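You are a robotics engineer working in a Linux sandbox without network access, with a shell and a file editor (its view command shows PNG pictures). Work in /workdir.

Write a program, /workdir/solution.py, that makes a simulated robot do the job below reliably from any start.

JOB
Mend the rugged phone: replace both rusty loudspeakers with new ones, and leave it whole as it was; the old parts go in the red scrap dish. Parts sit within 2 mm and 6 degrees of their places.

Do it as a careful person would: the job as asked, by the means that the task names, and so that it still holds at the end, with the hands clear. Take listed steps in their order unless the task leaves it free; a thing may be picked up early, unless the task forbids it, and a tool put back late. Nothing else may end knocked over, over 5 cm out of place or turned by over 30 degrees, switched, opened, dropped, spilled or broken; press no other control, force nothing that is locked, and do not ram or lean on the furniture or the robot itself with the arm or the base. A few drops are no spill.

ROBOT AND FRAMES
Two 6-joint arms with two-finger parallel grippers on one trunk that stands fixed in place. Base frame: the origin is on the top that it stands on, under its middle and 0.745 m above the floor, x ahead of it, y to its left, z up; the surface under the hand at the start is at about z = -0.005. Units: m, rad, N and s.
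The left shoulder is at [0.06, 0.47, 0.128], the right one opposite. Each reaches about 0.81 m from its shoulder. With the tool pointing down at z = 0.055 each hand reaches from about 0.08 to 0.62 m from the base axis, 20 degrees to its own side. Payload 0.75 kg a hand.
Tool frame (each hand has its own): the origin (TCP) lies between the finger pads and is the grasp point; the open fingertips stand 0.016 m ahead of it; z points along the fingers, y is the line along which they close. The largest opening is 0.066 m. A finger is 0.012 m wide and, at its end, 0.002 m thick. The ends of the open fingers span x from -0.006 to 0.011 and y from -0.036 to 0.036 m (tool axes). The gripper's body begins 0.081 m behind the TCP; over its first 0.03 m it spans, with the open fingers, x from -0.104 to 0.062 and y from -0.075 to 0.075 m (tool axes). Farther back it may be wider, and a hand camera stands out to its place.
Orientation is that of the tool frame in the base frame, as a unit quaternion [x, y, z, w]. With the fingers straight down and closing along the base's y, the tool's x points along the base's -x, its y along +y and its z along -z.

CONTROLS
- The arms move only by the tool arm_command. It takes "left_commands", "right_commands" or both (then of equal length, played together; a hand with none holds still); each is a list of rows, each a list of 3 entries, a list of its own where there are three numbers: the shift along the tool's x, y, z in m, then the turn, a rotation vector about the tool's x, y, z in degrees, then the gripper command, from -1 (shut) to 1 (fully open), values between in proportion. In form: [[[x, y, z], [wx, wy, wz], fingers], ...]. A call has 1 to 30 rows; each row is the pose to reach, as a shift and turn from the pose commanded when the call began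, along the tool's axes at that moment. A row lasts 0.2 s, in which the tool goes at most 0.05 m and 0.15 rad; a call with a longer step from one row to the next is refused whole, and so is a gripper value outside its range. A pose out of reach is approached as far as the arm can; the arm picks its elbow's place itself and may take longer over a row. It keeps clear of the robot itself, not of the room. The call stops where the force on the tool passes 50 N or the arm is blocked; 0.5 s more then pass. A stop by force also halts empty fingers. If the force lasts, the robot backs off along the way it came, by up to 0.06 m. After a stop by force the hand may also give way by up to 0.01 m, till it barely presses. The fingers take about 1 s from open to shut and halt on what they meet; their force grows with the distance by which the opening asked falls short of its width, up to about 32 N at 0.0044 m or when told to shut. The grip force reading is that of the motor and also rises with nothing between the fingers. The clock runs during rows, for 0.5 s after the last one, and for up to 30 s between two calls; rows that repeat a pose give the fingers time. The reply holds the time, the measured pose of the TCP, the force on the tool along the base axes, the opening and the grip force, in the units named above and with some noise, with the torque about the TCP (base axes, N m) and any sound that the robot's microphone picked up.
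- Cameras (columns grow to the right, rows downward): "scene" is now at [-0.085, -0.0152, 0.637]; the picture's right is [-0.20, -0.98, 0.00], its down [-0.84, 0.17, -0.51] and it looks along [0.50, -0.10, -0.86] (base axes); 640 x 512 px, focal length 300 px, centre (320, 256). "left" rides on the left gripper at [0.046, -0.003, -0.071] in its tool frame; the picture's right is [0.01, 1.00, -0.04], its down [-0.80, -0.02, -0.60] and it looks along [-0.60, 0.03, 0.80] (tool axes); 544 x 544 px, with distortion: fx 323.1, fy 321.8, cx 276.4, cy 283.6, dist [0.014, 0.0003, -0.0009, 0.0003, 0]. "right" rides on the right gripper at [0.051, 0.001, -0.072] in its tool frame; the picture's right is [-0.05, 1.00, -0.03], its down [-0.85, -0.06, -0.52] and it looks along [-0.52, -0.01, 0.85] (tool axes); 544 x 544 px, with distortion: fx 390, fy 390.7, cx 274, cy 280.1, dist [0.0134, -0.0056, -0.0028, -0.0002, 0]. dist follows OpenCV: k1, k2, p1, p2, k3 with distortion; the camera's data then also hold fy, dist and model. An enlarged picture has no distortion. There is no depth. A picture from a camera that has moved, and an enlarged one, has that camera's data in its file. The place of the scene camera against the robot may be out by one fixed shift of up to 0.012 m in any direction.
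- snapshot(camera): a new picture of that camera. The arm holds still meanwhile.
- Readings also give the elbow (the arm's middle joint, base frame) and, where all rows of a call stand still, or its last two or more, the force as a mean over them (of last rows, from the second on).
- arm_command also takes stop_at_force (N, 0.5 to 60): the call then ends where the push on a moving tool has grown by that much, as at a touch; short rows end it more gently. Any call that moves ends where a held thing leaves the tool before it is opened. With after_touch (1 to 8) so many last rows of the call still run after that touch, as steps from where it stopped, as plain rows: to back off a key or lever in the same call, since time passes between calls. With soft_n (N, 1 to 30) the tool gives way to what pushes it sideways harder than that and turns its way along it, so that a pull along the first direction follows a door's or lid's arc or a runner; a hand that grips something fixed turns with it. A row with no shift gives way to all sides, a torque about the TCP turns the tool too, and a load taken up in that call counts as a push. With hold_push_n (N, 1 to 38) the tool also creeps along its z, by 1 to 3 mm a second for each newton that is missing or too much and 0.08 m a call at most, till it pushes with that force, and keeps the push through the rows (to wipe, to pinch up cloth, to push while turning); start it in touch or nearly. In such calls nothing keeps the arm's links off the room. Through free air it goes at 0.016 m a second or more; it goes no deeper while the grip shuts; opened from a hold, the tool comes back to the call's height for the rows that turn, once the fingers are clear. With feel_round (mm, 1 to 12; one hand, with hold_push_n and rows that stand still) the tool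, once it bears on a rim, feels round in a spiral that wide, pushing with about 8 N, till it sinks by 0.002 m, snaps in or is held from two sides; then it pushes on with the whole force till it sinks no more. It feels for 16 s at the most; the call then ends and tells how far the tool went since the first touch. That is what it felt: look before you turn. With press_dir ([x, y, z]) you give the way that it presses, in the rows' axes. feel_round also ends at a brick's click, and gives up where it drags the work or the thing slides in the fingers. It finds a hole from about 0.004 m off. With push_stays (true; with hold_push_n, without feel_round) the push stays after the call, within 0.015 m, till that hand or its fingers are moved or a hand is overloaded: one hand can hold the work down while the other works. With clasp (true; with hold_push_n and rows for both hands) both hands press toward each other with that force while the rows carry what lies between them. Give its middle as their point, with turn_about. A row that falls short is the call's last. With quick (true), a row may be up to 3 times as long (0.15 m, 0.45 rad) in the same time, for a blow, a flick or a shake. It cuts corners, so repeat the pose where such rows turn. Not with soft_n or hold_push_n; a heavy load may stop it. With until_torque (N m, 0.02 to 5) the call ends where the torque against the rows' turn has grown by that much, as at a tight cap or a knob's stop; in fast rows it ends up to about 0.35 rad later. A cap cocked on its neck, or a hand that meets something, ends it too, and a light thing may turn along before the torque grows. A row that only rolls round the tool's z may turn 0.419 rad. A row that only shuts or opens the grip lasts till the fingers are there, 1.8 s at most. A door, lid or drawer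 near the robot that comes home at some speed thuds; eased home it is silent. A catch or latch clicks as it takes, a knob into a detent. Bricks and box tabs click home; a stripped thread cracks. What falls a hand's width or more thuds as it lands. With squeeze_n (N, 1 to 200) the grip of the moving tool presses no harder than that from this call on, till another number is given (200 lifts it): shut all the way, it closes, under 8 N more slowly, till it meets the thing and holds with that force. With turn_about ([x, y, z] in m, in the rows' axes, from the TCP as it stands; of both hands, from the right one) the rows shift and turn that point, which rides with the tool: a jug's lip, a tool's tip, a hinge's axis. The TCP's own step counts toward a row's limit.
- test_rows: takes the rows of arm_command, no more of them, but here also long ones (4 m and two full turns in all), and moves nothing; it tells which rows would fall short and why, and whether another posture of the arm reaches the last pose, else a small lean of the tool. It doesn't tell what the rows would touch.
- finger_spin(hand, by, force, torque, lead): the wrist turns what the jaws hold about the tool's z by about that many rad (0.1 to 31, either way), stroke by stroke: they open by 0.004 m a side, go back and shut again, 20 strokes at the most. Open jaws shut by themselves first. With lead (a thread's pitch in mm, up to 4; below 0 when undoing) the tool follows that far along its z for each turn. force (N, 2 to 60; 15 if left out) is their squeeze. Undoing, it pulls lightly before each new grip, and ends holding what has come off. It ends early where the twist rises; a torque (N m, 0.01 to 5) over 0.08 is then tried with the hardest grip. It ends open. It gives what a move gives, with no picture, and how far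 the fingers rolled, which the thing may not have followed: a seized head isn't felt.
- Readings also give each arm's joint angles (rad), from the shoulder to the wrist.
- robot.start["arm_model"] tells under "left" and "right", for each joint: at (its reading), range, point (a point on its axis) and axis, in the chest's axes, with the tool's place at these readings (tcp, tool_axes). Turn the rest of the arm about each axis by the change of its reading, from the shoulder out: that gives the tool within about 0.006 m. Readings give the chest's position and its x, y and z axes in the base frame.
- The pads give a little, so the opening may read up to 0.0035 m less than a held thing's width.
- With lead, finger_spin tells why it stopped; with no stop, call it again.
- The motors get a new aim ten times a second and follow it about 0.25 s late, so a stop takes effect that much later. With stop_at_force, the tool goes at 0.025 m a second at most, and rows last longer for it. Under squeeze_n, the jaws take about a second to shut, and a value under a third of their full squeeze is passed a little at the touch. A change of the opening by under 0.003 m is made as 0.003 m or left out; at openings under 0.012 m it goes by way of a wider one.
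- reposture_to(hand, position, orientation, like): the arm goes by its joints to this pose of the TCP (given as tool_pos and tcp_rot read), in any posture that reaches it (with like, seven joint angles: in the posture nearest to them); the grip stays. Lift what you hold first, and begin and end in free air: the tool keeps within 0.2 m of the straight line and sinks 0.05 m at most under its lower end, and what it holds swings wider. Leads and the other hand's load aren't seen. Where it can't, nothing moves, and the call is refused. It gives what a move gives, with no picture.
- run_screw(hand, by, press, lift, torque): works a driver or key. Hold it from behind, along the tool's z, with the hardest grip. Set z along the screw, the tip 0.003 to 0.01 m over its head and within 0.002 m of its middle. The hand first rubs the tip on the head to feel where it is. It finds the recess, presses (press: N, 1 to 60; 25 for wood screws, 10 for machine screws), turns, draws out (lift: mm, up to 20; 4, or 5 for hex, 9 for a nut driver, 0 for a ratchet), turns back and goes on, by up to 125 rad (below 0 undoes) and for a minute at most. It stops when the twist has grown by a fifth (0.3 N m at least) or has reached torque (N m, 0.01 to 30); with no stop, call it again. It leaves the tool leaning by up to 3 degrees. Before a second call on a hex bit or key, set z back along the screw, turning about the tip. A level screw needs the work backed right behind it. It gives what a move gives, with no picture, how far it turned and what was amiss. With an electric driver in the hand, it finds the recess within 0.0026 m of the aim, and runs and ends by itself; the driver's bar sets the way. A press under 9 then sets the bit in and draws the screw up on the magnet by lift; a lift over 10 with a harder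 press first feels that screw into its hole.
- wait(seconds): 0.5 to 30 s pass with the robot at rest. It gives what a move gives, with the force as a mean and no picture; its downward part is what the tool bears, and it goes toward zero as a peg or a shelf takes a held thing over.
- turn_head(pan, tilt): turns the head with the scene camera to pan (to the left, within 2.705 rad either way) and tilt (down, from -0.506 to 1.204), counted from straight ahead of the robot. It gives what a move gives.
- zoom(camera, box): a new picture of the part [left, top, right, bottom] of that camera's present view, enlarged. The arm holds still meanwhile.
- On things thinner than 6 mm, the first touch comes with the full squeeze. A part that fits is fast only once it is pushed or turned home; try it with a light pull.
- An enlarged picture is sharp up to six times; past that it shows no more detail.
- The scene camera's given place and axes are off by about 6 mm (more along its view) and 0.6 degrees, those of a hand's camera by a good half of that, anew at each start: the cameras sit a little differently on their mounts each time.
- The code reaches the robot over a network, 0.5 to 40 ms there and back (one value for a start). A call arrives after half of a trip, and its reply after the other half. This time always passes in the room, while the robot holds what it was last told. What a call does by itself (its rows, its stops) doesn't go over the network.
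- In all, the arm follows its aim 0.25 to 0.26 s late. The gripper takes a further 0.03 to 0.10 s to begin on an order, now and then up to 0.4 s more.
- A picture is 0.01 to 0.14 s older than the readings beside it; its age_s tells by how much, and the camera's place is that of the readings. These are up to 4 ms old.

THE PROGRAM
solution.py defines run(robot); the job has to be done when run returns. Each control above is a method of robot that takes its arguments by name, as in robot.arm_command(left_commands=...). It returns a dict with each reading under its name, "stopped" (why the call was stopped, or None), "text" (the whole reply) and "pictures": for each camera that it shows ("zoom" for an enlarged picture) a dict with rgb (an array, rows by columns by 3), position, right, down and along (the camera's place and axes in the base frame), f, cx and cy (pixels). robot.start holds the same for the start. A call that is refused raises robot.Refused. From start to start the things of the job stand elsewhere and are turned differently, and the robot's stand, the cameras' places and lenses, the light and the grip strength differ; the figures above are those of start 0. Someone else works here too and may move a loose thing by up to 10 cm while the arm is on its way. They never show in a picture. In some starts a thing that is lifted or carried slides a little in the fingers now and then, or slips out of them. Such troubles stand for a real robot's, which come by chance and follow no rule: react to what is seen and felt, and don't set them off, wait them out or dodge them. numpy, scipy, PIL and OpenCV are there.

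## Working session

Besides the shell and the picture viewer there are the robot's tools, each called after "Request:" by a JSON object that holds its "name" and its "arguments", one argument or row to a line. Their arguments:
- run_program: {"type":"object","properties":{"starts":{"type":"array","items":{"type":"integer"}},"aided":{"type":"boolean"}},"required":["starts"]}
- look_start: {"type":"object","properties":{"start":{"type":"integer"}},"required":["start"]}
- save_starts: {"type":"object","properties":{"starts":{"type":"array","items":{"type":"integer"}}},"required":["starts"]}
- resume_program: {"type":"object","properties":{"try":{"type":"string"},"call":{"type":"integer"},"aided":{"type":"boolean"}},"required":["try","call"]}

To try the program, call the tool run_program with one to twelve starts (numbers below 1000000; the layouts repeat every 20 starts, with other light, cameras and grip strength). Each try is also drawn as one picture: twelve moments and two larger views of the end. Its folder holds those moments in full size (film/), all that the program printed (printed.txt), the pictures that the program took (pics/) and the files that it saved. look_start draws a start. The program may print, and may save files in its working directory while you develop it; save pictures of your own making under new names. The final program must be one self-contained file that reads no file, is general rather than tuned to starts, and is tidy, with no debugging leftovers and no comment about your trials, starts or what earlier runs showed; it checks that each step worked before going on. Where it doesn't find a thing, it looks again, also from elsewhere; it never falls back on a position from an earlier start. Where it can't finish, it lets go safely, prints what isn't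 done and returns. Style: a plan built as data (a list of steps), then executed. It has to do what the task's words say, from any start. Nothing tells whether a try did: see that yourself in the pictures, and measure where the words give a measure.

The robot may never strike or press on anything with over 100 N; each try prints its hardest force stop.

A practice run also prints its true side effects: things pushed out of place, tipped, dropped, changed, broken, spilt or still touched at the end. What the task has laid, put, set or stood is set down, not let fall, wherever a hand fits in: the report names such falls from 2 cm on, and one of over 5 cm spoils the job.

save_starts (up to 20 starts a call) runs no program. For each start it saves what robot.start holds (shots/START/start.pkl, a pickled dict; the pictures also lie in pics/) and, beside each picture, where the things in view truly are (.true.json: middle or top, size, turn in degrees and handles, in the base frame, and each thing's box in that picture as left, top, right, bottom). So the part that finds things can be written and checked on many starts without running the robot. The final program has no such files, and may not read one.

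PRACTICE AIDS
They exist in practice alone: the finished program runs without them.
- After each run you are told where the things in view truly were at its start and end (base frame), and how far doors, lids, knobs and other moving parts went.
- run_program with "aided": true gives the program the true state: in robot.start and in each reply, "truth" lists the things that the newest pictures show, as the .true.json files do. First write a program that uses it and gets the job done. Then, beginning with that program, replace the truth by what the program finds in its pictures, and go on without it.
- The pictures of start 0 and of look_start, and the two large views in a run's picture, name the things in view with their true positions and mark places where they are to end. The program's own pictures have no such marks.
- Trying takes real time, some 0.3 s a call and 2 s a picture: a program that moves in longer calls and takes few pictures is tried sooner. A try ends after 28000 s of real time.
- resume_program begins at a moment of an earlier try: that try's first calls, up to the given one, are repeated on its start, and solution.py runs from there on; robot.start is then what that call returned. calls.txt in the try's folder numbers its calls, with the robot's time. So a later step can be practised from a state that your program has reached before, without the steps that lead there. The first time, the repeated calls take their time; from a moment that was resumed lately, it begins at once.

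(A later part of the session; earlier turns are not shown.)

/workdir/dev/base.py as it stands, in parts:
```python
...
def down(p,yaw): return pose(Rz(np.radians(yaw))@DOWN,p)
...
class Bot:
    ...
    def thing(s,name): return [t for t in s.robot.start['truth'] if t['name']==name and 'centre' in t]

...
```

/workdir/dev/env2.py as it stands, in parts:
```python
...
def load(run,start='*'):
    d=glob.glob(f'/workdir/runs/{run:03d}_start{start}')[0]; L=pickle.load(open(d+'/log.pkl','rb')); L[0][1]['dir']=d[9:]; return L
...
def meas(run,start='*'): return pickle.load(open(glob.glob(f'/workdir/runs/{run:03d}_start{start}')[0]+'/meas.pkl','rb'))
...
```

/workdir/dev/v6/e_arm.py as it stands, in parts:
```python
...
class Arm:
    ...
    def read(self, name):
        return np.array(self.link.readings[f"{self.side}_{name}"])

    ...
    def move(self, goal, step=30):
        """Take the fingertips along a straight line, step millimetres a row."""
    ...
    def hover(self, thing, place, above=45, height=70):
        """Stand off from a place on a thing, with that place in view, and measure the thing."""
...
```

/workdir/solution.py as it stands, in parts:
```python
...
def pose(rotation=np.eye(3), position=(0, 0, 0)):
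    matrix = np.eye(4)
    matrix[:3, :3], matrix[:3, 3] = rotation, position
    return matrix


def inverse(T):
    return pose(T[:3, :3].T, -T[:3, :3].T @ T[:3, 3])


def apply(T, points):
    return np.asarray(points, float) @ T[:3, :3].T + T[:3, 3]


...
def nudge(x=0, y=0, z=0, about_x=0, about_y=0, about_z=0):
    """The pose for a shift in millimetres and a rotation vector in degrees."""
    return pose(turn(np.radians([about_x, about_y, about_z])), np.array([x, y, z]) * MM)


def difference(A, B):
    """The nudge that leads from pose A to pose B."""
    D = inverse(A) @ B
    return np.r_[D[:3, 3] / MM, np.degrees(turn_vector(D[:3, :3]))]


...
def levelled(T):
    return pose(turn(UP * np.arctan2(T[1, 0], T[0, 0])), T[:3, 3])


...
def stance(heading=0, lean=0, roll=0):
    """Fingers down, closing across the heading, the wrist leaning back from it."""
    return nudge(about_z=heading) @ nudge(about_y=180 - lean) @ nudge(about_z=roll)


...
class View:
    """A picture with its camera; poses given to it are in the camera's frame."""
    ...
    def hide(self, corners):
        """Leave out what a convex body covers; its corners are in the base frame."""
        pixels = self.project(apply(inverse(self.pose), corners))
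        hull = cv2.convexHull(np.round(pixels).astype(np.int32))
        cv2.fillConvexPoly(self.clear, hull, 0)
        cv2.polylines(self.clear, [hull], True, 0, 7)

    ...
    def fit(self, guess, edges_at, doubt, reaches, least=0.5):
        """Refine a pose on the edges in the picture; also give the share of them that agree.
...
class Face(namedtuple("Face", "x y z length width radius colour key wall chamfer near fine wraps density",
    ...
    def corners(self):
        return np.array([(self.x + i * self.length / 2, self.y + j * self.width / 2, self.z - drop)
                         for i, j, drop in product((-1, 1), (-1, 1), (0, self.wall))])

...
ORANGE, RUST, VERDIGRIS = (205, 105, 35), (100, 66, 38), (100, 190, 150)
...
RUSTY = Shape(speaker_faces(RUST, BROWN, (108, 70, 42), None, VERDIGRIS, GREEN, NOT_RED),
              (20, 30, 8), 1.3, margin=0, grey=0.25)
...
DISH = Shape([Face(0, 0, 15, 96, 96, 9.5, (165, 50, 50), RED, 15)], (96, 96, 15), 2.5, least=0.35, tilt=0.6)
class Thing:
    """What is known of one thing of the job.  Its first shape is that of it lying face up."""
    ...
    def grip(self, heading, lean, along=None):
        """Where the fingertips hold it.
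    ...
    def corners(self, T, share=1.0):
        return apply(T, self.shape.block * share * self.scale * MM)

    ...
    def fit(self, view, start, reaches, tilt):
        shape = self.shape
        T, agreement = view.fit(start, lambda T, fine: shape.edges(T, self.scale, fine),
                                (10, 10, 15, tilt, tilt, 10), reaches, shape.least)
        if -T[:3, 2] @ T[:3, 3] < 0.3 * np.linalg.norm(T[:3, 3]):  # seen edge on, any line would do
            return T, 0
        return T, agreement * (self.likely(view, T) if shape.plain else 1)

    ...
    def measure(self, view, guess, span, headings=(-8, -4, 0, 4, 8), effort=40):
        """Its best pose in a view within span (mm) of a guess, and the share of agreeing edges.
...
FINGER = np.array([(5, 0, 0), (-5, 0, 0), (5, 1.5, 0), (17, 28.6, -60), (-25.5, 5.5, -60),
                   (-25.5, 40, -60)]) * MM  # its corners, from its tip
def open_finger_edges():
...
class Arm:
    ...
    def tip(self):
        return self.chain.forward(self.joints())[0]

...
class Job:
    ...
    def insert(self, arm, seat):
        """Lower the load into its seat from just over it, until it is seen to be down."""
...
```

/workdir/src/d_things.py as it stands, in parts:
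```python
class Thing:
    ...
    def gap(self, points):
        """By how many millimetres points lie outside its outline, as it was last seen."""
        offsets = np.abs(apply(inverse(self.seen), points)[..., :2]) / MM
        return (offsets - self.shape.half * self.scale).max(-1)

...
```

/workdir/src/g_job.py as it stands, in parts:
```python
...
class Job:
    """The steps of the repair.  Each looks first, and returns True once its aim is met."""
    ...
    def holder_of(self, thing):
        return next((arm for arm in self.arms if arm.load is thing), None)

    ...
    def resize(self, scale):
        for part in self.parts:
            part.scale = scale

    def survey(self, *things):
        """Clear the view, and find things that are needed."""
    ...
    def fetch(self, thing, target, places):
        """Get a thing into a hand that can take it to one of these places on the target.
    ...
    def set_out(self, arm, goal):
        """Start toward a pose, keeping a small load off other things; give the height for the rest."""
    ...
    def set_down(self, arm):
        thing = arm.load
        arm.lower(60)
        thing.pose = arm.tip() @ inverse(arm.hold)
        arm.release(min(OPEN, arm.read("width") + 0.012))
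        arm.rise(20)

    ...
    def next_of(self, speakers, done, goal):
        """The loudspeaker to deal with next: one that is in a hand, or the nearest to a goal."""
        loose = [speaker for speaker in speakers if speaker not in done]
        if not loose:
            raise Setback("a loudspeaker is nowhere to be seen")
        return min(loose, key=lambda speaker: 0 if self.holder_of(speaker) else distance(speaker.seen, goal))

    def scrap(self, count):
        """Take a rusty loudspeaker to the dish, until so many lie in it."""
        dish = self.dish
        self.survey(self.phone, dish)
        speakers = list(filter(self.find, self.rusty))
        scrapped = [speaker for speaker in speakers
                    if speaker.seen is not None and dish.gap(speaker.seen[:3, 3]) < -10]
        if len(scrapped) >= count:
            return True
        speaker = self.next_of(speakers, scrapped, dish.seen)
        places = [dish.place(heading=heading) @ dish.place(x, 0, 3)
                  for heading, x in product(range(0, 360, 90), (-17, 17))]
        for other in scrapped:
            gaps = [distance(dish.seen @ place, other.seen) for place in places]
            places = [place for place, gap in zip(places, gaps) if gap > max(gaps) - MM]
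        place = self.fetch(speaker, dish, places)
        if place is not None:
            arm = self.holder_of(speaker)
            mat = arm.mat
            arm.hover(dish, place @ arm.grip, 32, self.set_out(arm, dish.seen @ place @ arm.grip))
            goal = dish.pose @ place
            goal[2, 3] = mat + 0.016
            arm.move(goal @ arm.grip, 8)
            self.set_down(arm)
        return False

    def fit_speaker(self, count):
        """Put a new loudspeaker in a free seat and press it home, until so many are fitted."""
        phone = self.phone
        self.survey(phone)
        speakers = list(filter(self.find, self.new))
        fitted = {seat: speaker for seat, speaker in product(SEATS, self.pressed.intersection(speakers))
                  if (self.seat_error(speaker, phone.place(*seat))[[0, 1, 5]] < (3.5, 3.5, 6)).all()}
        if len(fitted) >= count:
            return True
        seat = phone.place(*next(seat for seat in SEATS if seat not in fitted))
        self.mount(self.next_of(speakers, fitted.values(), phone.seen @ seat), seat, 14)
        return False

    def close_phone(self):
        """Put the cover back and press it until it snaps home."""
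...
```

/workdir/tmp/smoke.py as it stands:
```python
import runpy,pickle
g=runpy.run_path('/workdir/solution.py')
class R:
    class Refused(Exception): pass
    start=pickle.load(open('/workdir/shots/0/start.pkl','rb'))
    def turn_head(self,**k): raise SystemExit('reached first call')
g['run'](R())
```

```bash
cd /workdir; [ -d dev/v7 ] || cp -r src dev/v7; cp solution.py dev/solution_051.py; ls runs/051_start205; ls runs/051_start205/pics | grep png | head -90 | tr '\n' ' '; sed -n 1,6p runs/051_start205/calls.txt | cut -c1-200; grep -n -E "zoom|snapshot" runs/051_start205/calls.txt | sed -n 15,85p | cut -c1-130
```

```text
calls.txt
film
film.png
pics
printed.txt
solution.py
000_left.png 000_right.png 000_scene.png 003_left.png 006_right.png 009_scene.png 010_zoom.png 011_zoom.png 012_zoom.png 013_zoom.png 014_zoom.png 015_zoom.png 017_zoom.png 018_zoom.png 019_scene.png 020_zoom.png 023_left.png 025_left.png 032_left.png 035_left.png 044_right.png 050_right.png 052_right.png 086_left.png 114_scene.png 115_zoom.png 116_scene.png 117_zoom.png 118_scene.png 119_zoom.png 120_zoom.png 121_zoom.png 122_zoom.png 126_right.png 129_right.png 131_right.png 139_right.png 142_right.png 150_right.png 165_scene.png 166_zoom.png 167_zoom.png 168_zoom.png 169_zoom.png 170_scene.png 171_zoom.png 172_zoom.png 173_zoom.png 174_zoom.png 177_right.png 181_right.png 183_right.png 187_right.png 190_right.png 199_right.png 211_scene.png 212_zoom.png 213_zoom.png 214_zoom.png 215_zoom.png 216_zoom.png 217_zoom.png 218_zoom.png 219_zoom.png 220_zoom.png 221_zoom.png 223_zoom.png 224_zoom.png 225_zoom.png 226_zoom.png 228_zoom.png 229_zoom.png 230_zoom.png 231_zoom.png 232_zoom.png 233_zoom.png 234_zoom.png 235_zoom.png 236_zoom.png 238_zoom.png 239_zoom.png 240_zoom.png 243_left.png 246_right.png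 248_scene.png 249_zoom.png 250_zoom.png 251_zoom.png 252_zoom.png 253_zoom.png 1 1.2 s turn_head
2 3.9 s arm_command
3 3.9 s snapshot
4 6.6 s arm_command
5 6.7 s snapshot
6 8.3 s arm_command
22:22 23.2 s snapshot
28:28 27.4 s snapshot
31:31 29.6 s snapshot
38:38 38.6 s snapshot
43:43 43.9 s snapshot
45:45 45.0 s snapshot
74:74 74.1 s snapshot
97:97 103.3 s snapshot
98:98 103.3 s zoom
99:99 103.6 s snapshot
100:100 103.6 s zoom
101:101 104.1 s snapshot
102:102 104.1 s zoom
103:103 104.7 s zoom
104:104 104.8 s zoom
105:105 105.1 s zoom
108:108 111.8 s snapshot
111:111 114.3 s snapshot
113:113 115.8 s snapshot
120:120 121.0 s snapshot
123:123 123.9 s snapshot
129:129 135.6 s snapshot
142:142 150.4 s snapshot
143:143 150.5 s zoom
144:144 151.0 s zoom
145:145 151.1 s zoom
146:146 151.4 s zoom
147:147 151.6 s snapshot
148:148 151.6 s zoom
149:149 152.1 s zoom
150:150 152.3 s zoom
151:151 152.5 s zoom
154:154 159.2 s snapshot
157:157 162.0 s snapshot
159:159 163.6 s snapshot
163:163 166.2 s snapshot
166:166 168.9 s snapshot
173:173 185.3 s snapshot
184:184 200.1 s snapshot
185:185 200.2 s zoom
186:186 200.7 s zoom
187:187 200.9 s zoom
188:188 201.9 s zoom
189:189 203.6 s zoom
190:190 205.1 s zoom
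191:191 206.7 s zoom
192:192 208.3 s zoom
193:193 209.9 s zoom
194:194 211.6 s zoom
195:195 212.5 s zoom
196:196 214.5 s zoom
197:197 216.2 s zoom
198:198 246.2 s zoom
199:199 248.3 s zoom
200:200 249.3 s zoom
201:201 250.8 s zoom
202:202 252.5 s zoom
203:203 254.1 s zoom
204:204 255.8 s zoom
205:205 256.9 s zoom
206:206 258.7 s zoom
207:207 260.4 s zoom
208:208 261.4 s zoom
209:209 263.5 s zoom
210:210 265.2 s zoom
212:212 300.1 s snapshot
215:215 312.9 s snapshot
217:217 320.7 s snapshot
218:218 320.7 s zoom
219:219 321.2 s zoom
220:220 321.4 s zoom
```

```bash
cd /workdir && python3 - <<'E'
import cv2,numpy as np
names='142_right 150_right 167_zoom 173_zoom 190_right 199_right 213_zoom 214_zoom'.split()
ims=[]
for n in names:
    im=cv2.resize(cv2.imread(f'runs/051_start205/pics/{n}.png'),(420,420)); cv2.putText(im,n,(4,20),0,.7,(0,255,255),2); ims.append(im)
cv2.imwrite('tmp/a.png',np.vstack([np.hstack(ims[:4]),np.hstack(ims[4:])]))
E
cat runs/051_start205/pics/199_right.json; echo; cat runs/051_start205/pics/150_right.json; ls runs/051_start205/pics | sed -n 100,125p | tr '\n' ' '; sed -n 123,142p runs/051_start205/calls.txt | tr '\n' ';'; echo; sed -n 166,184p runs/051_start205/calls.txt | tr '\n' ';'
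```

```text
{"position": [0.0839, -0.1803, 0.0835], "right": [0.2838, 0.9578, 0.0469], "down": [0.383, -0.1582, 0.9101], "along": [0.879, -0.2403, -0.4117], "f": 321.8, "cx": 268.3, "cy": 269.7, "fy": 321.8, "dist": [-0.062, 0.0331, 0.0007, -0.0002, 0], "model": "radial", "age_s": 0.036}
{"position": [0.161, -0.2675, 0.1094], "right": [-0.9525, 0.2996, 0.0546], "down": [0.2428, 0.6386, 0.7302], "along": [0.184, 0.7087, -0.6811], "f": 321.8, "cx": 268.3, "cy": 269.7, "fy": 321.8, "dist": [-0.062, 0.0331, 0.0007, -0.0002, 0], "model": "radial", "age_s": 0.018}177_right.png 181_right.json 181_right.png 183_right.json 183_right.png 187_right.json 187_right.png 190_right.json 190_right.png 199_right.json 199_right.png 211_scene.json 211_scene.png 212_zoom.json 212_zoom.png 213_zoom.json 213_zoom.png 214_zoom.json 214_zoom.png 215_zoom.json 215_zoom.png 216_zoom.json 216_zoom.png 217_zoom.json 217_zoom.png 218_zoom.json 123 123.9 s snapshot;124 125.5 s arm_command;125 130.4 s arm_command;126 131.5 s arm_command;127 132.6 s arm_command;128 135.6 s arm_command;129 135.6 s snapshot;130 137.3 s arm_command;131 138.0 s arm_command;132 138.8 s arm_command;133 139.5 s arm_command;134 140.2 s arm_command;135 140.9 s arm_command;136 141.6 s arm_command;137 142.6 s arm_command;138 143.5 s arm_command;139 145.0 s arm_command;140 146.3 s arm_command;141 150.4 s arm_command;142 150.4 s snapshot;
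166 168.9 s snapshot;167 170.2 s arm_command;168 173.6 s arm_command;169 177.7 s arm_command;170 182.7 s arm_command;171 184.4 s arm_command;172 185.3 s arm_command;173 185.3 s snapshot;174 188.0 s arm_command;175 188.7 s arm_command;176 189.4 s arm_command;177 190.2 s arm_command;178 191.1 s arm_command;179 192.0 s arm_command;180 193.5 s arm_command;181 194.9 s arm_command;182 195.8 s arm_command;183 200.1 s arm_command;184 200.1 s snapshot;
```

View /workdir/tmp/a.png

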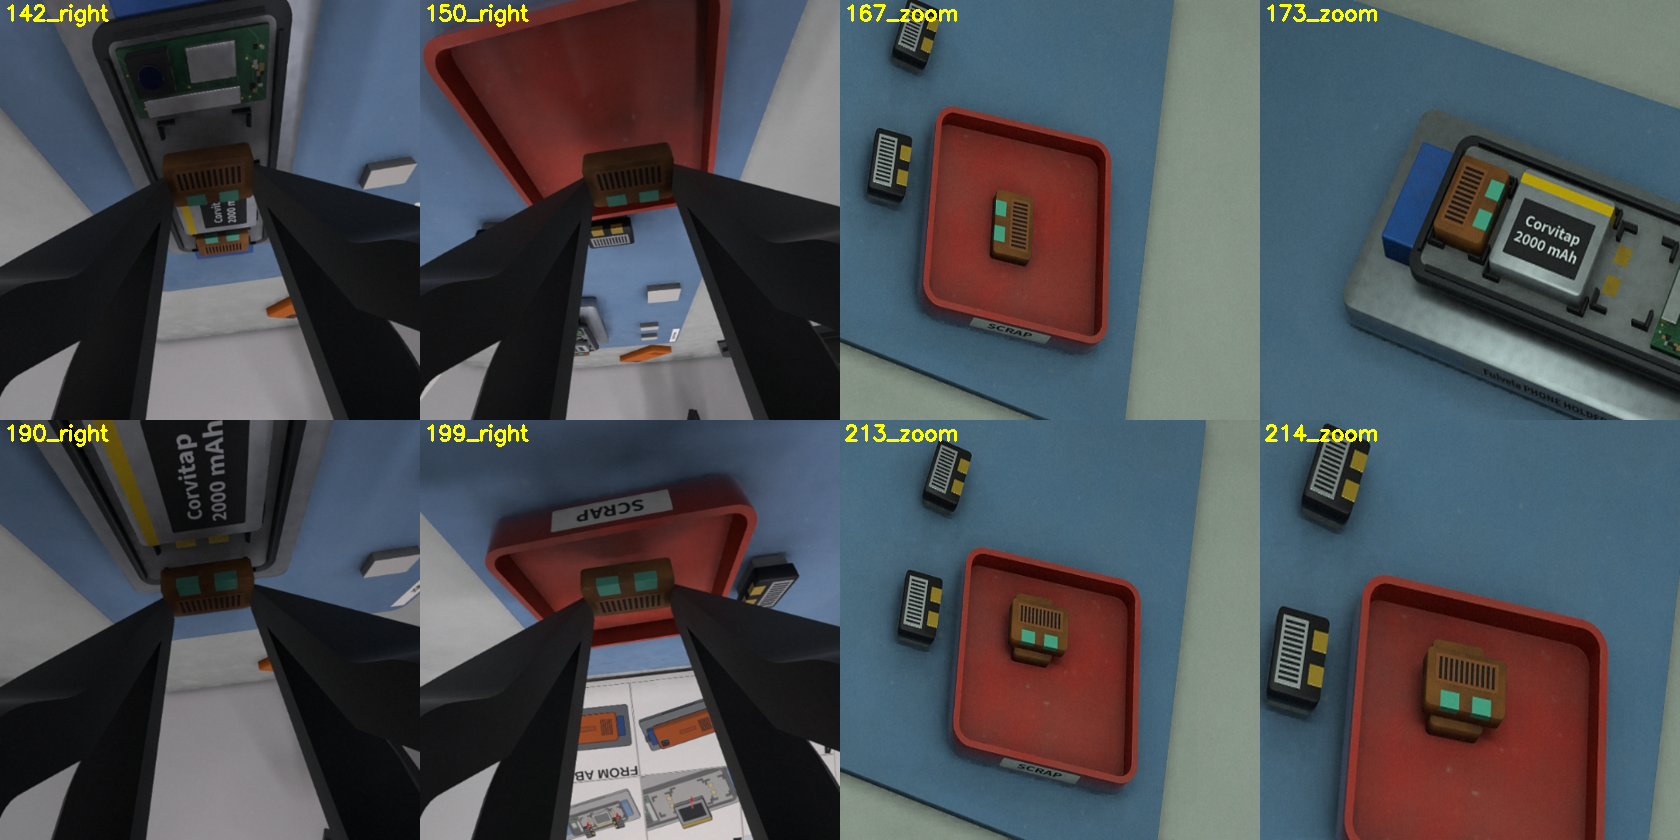

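```bash
cd /workdir && cat > tmp/dish205.py <<'E'
import sys,json,cv2,numpy as np
sys.path.insert(0,'/workdir')
from solution import *
np.set_printoptions(precision=1,suppress=True,linewidth=200)
class C: rust=RUST
def V(n):
    p=json.load(open(f'runs/051_start205/pics/{n}.json')); p['rgb']=cv2.imread(f'runs/051_start205/pics/{n}.png')[...,::-1]; return View(C(),p)
true=nudge(181,-200,2.5,about_z=-100)
d=Thing('d',DISH)
v=V('120_zoom')
for _ in range(2):
    T,q=d.measure(v,true,35,range(-30,31,6)); eye=v.pose[:3,3]; r=-eye[2]/(T[2,3]-eye[2]); d.scale*=r; seen=levelled(pose(T[:3,:3],eye+r*(T[:3,3]-eye))); print('scene',q,d.scale,seen[:3,3]*1e3)
rng=np.random.default_rng(0)
for n in ('150_right','199_right'):
    v=V(n)
    dark=(v.image.max(2)<45).astype(np.uint8); dark[:190]=0; v.clear[cv2.dilate(cv2.morphologyEx(dark,cv2.MORPH_OPEN,np.ones((9,9))),np.ones((9,9)))>0]=0
    s=Thing('r',RUSTY)
    g=v.pose@nudge(0,-12,95); best=max((s.measure(v,pose(nudge(about_z=h)[:3,:3],g[:3,3]),20) for h in (80,-100,170,-10)),key=lambda x:x[1])
    print(n,'held',round(best[1],2),best[0][:3,3]*1e3)
    for k in range(8):
        g=seen@nudge(*(rng.normal(size=3)*(5,5,5)*(k>0)))
        T,q=d.measure(v,g,35,range(-16,17,4)); print('  ',round(q,2),T[:3,3]*1e3,difference(true,T))
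E
python3 tmp/dish205.py; grep -h " right DISH\| left DISH" runs/04[589]*/trace.txt runs/050*/trace.txt | sed 's/  */ /g' | awk '{print $5}' | sort -n | tr '\n' ' '; echo; grep -H " right DISH" runs/*_start{5,105,125}/trace.txt | sed 's/  */ /g'
```

```text
scene 0.9642857143086734 0.9832548141688805 [ 175.4 -204.4    0. ]
scene 0.9642857143086734 0.9829640241238826 [ 175.4 -204.4    0. ]
150_right held 0.64 [ 175.7 -200.4   34.4]
   0.95 [ 182.7 -215.6    5.9] [15.1  4.4  3.4  0.1 -2.5  3.1]
   0.95 [ 182.7 -215.6    5.9] [15.1  4.4  3.4  0.1 -2.5  3.2]
   0.95 [ 182.7 -215.6    5.9] [15.1  4.3  3.4  0.1 -2.5  3.1]
   0.95 [ 182.7 -215.6    5.9] [15.1  4.4  3.4  0.1 -2.5  3.1]
   0.95 [ 182.7 -215.6    5.9] [15.1  4.4  3.4  0.  -2.5  3.1]
   0.95 [ 182.7 -215.6    5.9] [15.1  4.4  3.4  0.1 -2.5  3.1]
   0.95 [ 182.7 -215.6    5.9] [15.1  4.4  3.4  0.  -2.5  3.1]
   0.95 [ 182.7 -215.6    5.9] [15.1  4.3  3.4  0.1 -2.5  3.2]
199_right held 0.88 [ 155.6 -198.8   31.2]
   0.95 [ 184.1 -206.     9.8] [ 5.4  4.1  7.3  1.8 -3.1  1.4]
   0.82 [ 193.5 -207.2    8.6] [ 5.  13.5  6.1 -1.7 -2.8  1.9]
   0.82 [ 193.5 -207.3    8.6] [ 5.  13.6  6.1 -1.6 -3.1  1.5]
   0.94 [ 184.1 -206.     9.8] [ 5.4  4.1  7.3  1.7 -2.9  1.6]
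   0.95 [ 184.1 -206.     9.8] [ 5.4  4.1  7.3  1.7 -3.1  1.5]
   0.95 [ 184.1 -206.1    9.8] [ 5.5  4.1  7.3  1.7 -2.5  1.8]
   0.95 [ 184.  -206.1    9.9] [ 5.5  4.1  7.4  1.6 -2.4  1.8]
   0.97 [ 184.1 -206.     9.8] [ 5.4  4.1  7.3  1.7 -3.1  1.5]
0.81 0.83 0.88 0.88 0.89 0.9 0.92 0.92 0.93 0.94 0.94 0.94 0.94 0.95 0.95 0.95 0.95 0.95 0.95 0.95 0.95 0.95 0.95 0.95 0.96 0.98 0.98 0.98 0.98 1.0 1.0 1.0 1.0 1.0 1.0 1.0 1.0 1.0 1.0 1.0 1.0 1.0 1.0 1.0 1.0 1.0 1.0 1.0 1.0 1.0 1.0 1.0 1.0 1.0 1.0 1.0 1.0 1.0 1.0 1.0 1.0 1.0 1.0 1.0 1.0 1.0 1.0 1.0 1.0 1.0 1.0 1.0 1.0 1.0 1.0 1.0 1.0 1.0 1.0 1.0 1.0 1.0 
runs/032_start5/trace.txt:114 m37 right DISH 0.86 [-0.7 -5.7 9.6 -1.1 0.2 1.9]
runs/032_start5/trace.txt:159 m53 right DISH 0.9 [-1.4 -3.7 6. -0.7 1.5 2.8]
runs/034_start5/trace.txt:90 m29 right DISH 1.0 [-3. -0.6 2.6 0.4 1.2 3.8]
runs/034_start5/trace.txt:175 m53 right DISH 1.0 [-3.3 -0.2 3.3 0.1 0.6 3.7]
runs/042_start105/trace.txt:83 m27 right DISH 1.0 [ 3.3 -6.8 2. -0.3 0.6 3.2]
runs/042_start105/trace.txt:159 m52 right DISH 1.0 [ 2.2 -7.2 3.1 -0.2 0.4 3. ]
runs/048_start125/trace.txt:82 m26 right DISH 1.0 [ 3.9 10.5 1.6 0. 0.5 2.8]
runs/048_start125/trace.txt:167 m51 right DISH 1.0 [ 3.8 11. 2.6 0.5 0.3 2.7]
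```

```bash
cd /workdir && cat >> tmp/dish205.py <<'E'
print('---')
def ground(v,T,l):
    eye=v.pose[:3,3]; r=(l*1e-3-eye[2])/(T[2,3]-eye[2]); return levelled(pose(T[:3,:3],eye+r*(T[:3,3]-eye)))
v=V('167_zoom'); D=ground(v,d.measure(v,seen,35)[0],0); s=Thing('r',RUSTY)
T,q=max((s.measure(v,D@nudge(about_z=h),35) for h in (0,180)),key=lambda x:x[1]); print('first in dish',q,difference(D,ground(v,T,2)))
E
python3 tmp/dish205.py | sed -n '/---/,$p'; cat > tmp/dz.py <<'E'
import pickle,glob,numpy as np,sys
sys.path.insert(0,'/workdir')
from solution import *
np.set_printoptions(precision=0,suppress=True,linewidth=200)
dz,cl=[],[]
for d in sorted(glob.glob('runs/04[589]_*')+glob.glob('runs/050_*')):
    M=pickle.load(open(d+'/meas.pkl','rb'))
    for a,m in zip(M,M[1:]):
        if m['shape']=='DISH' and m['cam'][2,3]<.3 and a['idx']==m['idx']:
            dz.append((m['T']-m['guess'])[2,3]*1e3); cl.append(difference(m['T'],a['T'])[2])
print('dish z minus mat',np.sort(dz)); print('load over dish foot',np.sort(cl))
E
python3 tmp/dz.py
```

```text
---
first in dish 1.0 [  -2.8   -2.9    2.    -0.    -0.  -179.5]
dish z minus mat [-9. -4. -4. -3. -3. -3. -2. -2. -1. -1. -1. -1. -1. -1. -1. -0. -0. -0.  0.  0.  0.  0.  0.  0.  0.  1.  1.  1.  1.  1.  1.  1.  1.  2.  2.  2.  2.  2.  2.  3.  3.  3.  3.  3.  3.  4.  4.  4.  4.
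  4.  4.  4.  4.  4.  4.  5.  5.  5.  5.  5.  6.  6.  6.  6.  6.  7.  7.  8.  8.  8.  8.  9.  9.  9.  9.  9.  9.  9. 10.]
load over dish foot [24. 25. 25. 25. 26. 26. 26. 27. 27. 27. 27. 28. 28. 28. 28. 29. 29. 29. 29. 29. 29. 30. 30. 30. 30. 30. 30. 30. 30. 30. 30. 30. 31. 31. 31. 31. 31. 31. 31. 31. 32. 32. 32. 32. 33. 33. 33. 33. 34.
 34. 34. 34. 34. 34. 34. 34. 34. 34. 35. 35. 35. 35. 35. 35. 35. 35. 35. 35. 35. 36. 36. 36. 36. 37. 37. 38. 38. 38. 44.]
```

```bash
cd /workdir && cat > tmp/dish205b.py <<'E'
import sys,json,cv2,numpy as np
sys.path.insert(0,'/workdir')
from solution import *
np.set_printoptions(precision=1,suppress=True,linewidth=200)
class C: rust=RUST
def V(n):
    p=json.load(open(f'runs/051_start205/pics/{n}.json')); p['rgb']=cv2.imread(f'runs/051_start205/pics/{n}.png')[...,::-1]; return View(C(),p)
v=V('006_right'); tip0=nudge(280,-400,110)@stance(); edges=open_finger_edges()
g=inverse(v.pose)@nudge(260,-470,110)@stance()@nudge(20,70)
fits=[v.fit(g@nudge(*s),lambda T,f:edges,(30,30,30,1,1,1),(20,14,9,5,3,2,2)) for s in product((-7,0,7),(-7,0,7),(-4,4))]
mount,q=max(fits,key=lambda f:f[1]); print('mount',q,mount[:3,3]*1e3)
d=Thing('d',DISH); d.scale=.983; rng=np.random.default_rng(0); out=[]
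for n,h,l in (('150_right',0,(0,8,16,24)),('199_right',180,(24,32))):
    v=V(n); tip=v.pose@mount; s=Thing('r',RUSTY)
    for side in (-1,1): v.hide(apply(tip,(FINGER+(0,.029/2,0))*(1,side,1)))
    T,q=max((s.measure(v,tip@inverse(s.grip(h,k)),8) for k in l),key=lambda x:x[1]); print(n,'held',round(q,2),T[:3,3]*1e3); v.hide(s.corners(T))
    for k in range(12):
        g=nudge(175.4,-204.4,rng.uniform(-4,6),about_z=-100)@nudge(*rng.normal(size=6)*(1,1,0,2,2,.5))
        T,q=d.measure(v,g,35,range(-16,17,4)); print('  ',round(q,2),T[:3,3]*1e3,difference(g,T))
E
python3 tmp/dish205b.py
```

```text
mount 1.0 [ 1.3 -9.3 90.9]
150_right held 0.9 [ 173.6 -211.8   37. ]
   0.97 [ 182.7 -213.8    5.3] [ 8.1  8.1  3.2  2.1 -4.1  2.6]
   0.95 [ 181.1 -228.7    6.6] [23.8 11.2  1.3 -0.1  1.8  3.3]
   0.96 [ 182.6 -215.6    5.8] [10.4  9.6  2.8 -0.4 -4.4  3.2]
   1.0 [ 181.  -229.9    6.5] [25.   9.8  8.6 -0.  -1.1  3.6]
   1.0 [ 180.9 -230.3    6.5] [24.2 10.9  4.2  0.3 -3.5  3.1]
   1.0 [ 180.8 -227.6    5.8] [23.   9.5  5.2 -0.2 -0.   2.5]
   1.0 [ 180.8 -227.2    5.7] [20.6  8.9  4.7  0.3 -5.9  2.4]
   0.95 [ 180.6 -231.1    6.3] [25.1 10.9  0.6  0.1 -0.1  3. ]
   1.0 [ 180.8 -232.7    7. ] [26.7 10.9  5.6 -0.1 -0.4  2.2]
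   1.0 [ 180.8 -227.6    5.8] [21.3 10.2  4.   0.3 -3.5  4.4]
   1.0 [ 180.7 -227.8    5.7] [21.6  8.5  1.9 -0.   0.1  3.5]
   1.0 [ 181.  -231.1    6.9] [25.2  8.3  6.2  0.1 -1.8  3.7]
199_right held 0.88 [ 155.6 -198.8   31.2]
   0.95 [ 184.1 -206.1    9.9] [-0.8  8.1  6.9  3.2 -5.8  2. ]
   0.97 [ 184.1 -206.1    9.8] [ 0.5  9.8  4.9 -0.4 -2.8  2.1]
   0.83 [ 195.7 -207.8    8.2] [ 1.6 20.   7.5 -2.  -0.9  1. ]
   0.97 [ 184.1 -206.1    9.8] [ 0.9  8.3  4.4  0.9 -1.6  1.6]
   0.95 [ 184.1 -206.     9.8] [-0.2  8.5  5.8 -1.1 -4.5  1.2]
   0.82 [ 193.5 -207.3    8.6] [-1.1 17.   9.1  1.2 -2.6  2. ]
   0.65 [ 158.5 -202.2    9.1] [  1.1 -17.7  11.2   3.4  -0.9   1.4]
   0.95 [ 184.  -206.2    9.9] [-1.7  9.2  9.3 -1.2 -4.4  3.2]
   0.95 [ 184.1 -206.     9.8] [-0.4  8.5  5.2  1.  -3.7  1.7]
   0.94 [ 184.1 -206.     9.8] [ 0.1  9.6  5.6  2.3 -3.1  2. ]
   0.95 [ 184.1 -206.     9.8] [ 0.  10.3  4.4  2.  -0.7  2.6]
   0.97 [ 184.1 -206.     9.8] [ 0.4  9.6  3.4 -1.9 -2.9  1.5]
```

```bash
cd /workdir && python3 - <<'E'
p='src/g_job.py'; s=open(p).read()
a=s.index("    def scrap(self, count):"); b=s.index("    def fit_speaker(self, count):")
new='''    def scrap(self, count):
        """Take a rusty loudspeaker to the dish, until so many lie in it.

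        One that was left in the dish and shows nowhere else is hidden by the other.
        """
        dish = self.dish
        self.survey(self.phone, dish)
        speakers = list(filter(self.find, self.rusty))
        scrapped = [speaker for speaker in self.rusty
                    if not self.holder_of(speaker) and dish.gap(speaker.pose[:3, 3]) < -10]
        if len(scrapped) >= count:
            return True
        speaker = self.next_of(speakers, scrapped, dish.seen)
        place = self.fetch(speaker, dish, self.dish_places(set(scrapped).intersection(speakers)))
        if place is not None:
            self.leave_in_dish(self.holder_of(speaker), place)
        return False

    def dish_places(self, contents):
        """The places in the dish that keep farthest from its wall and its contents."""
        dish = self.dish

        def room(place):
            spot = (dish.seen @ place)[:3, 3]
            return min([-dish.gap(spot) - 8] + [thing.gap(spot) for thing in contents])

        places = [dish.place(heading=heading) @ dish.place(x)
                  for heading, x in product(range(0, 360, 90), (-24, -17, 17, 24))]
        most = max(map(room, places))
        return [place for place in places if room(place) > most - 1]

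    def leave_in_dish(self, arm, place):
        """Measure the dish from over its middle, where its near rim shows too, and set the load down."""
        dish, mat, middle = self.dish, arm.mat, pose(place[:3, :3]) @ arm.grip
        arm.hover(dish, middle, 42, self.set_out(arm, dish.seen @ middle))
        goal = dish.pose @ place
        goal[2, 3] = max(mat, goal[2, 3]) + 0.018
        arm.move(goal @ arm.grip, 8)
        self.set_down(arm)

'''
open(p,'w').write(s[:a]+new+s[b:])
E
./build.sh dev 12; awk 'length>110' src/*; cd /tmp/sm && python3 /workdir/tmp/smoke.py | tail -1; cd /workdir; python3 - <<'E'
import numpy as np, solution as S
j=S.Job.__new__(S.Job); j.dish=S.Thing('d',S.DISH); j.dish.seen=S.nudge(200,-200,0,about_z=30)
print(len(j.dish_places(set())))
for x,y,h in ((-17,0,0),(-12,3,0),(-3,-3,180),(5,8,45)):
    r=S.Thing('r',S.RUSTY); r.seen=j.dish.seen@S.nudge(x,y,about_z=h)
    print((x,y,h),[(p[:2,3]*1e3).round().tolist() for p in j.dish_places({r})])
E
```

```text
8
(-17, 0, 0) [[17.0, 0.0], [17.0, -0.0]]
(-12, 3, 0) [[17.0, 0.0], [17.0, -0.0]]
(-3, -3, 180) [[24.0, 0.0], [24.0, -0.0]]
(5, 8, 45) [[-24.0, 0.0], [-0.0, -24.0], [-24.0, 0.0], [-0.0, -24.0]]reached first call
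```

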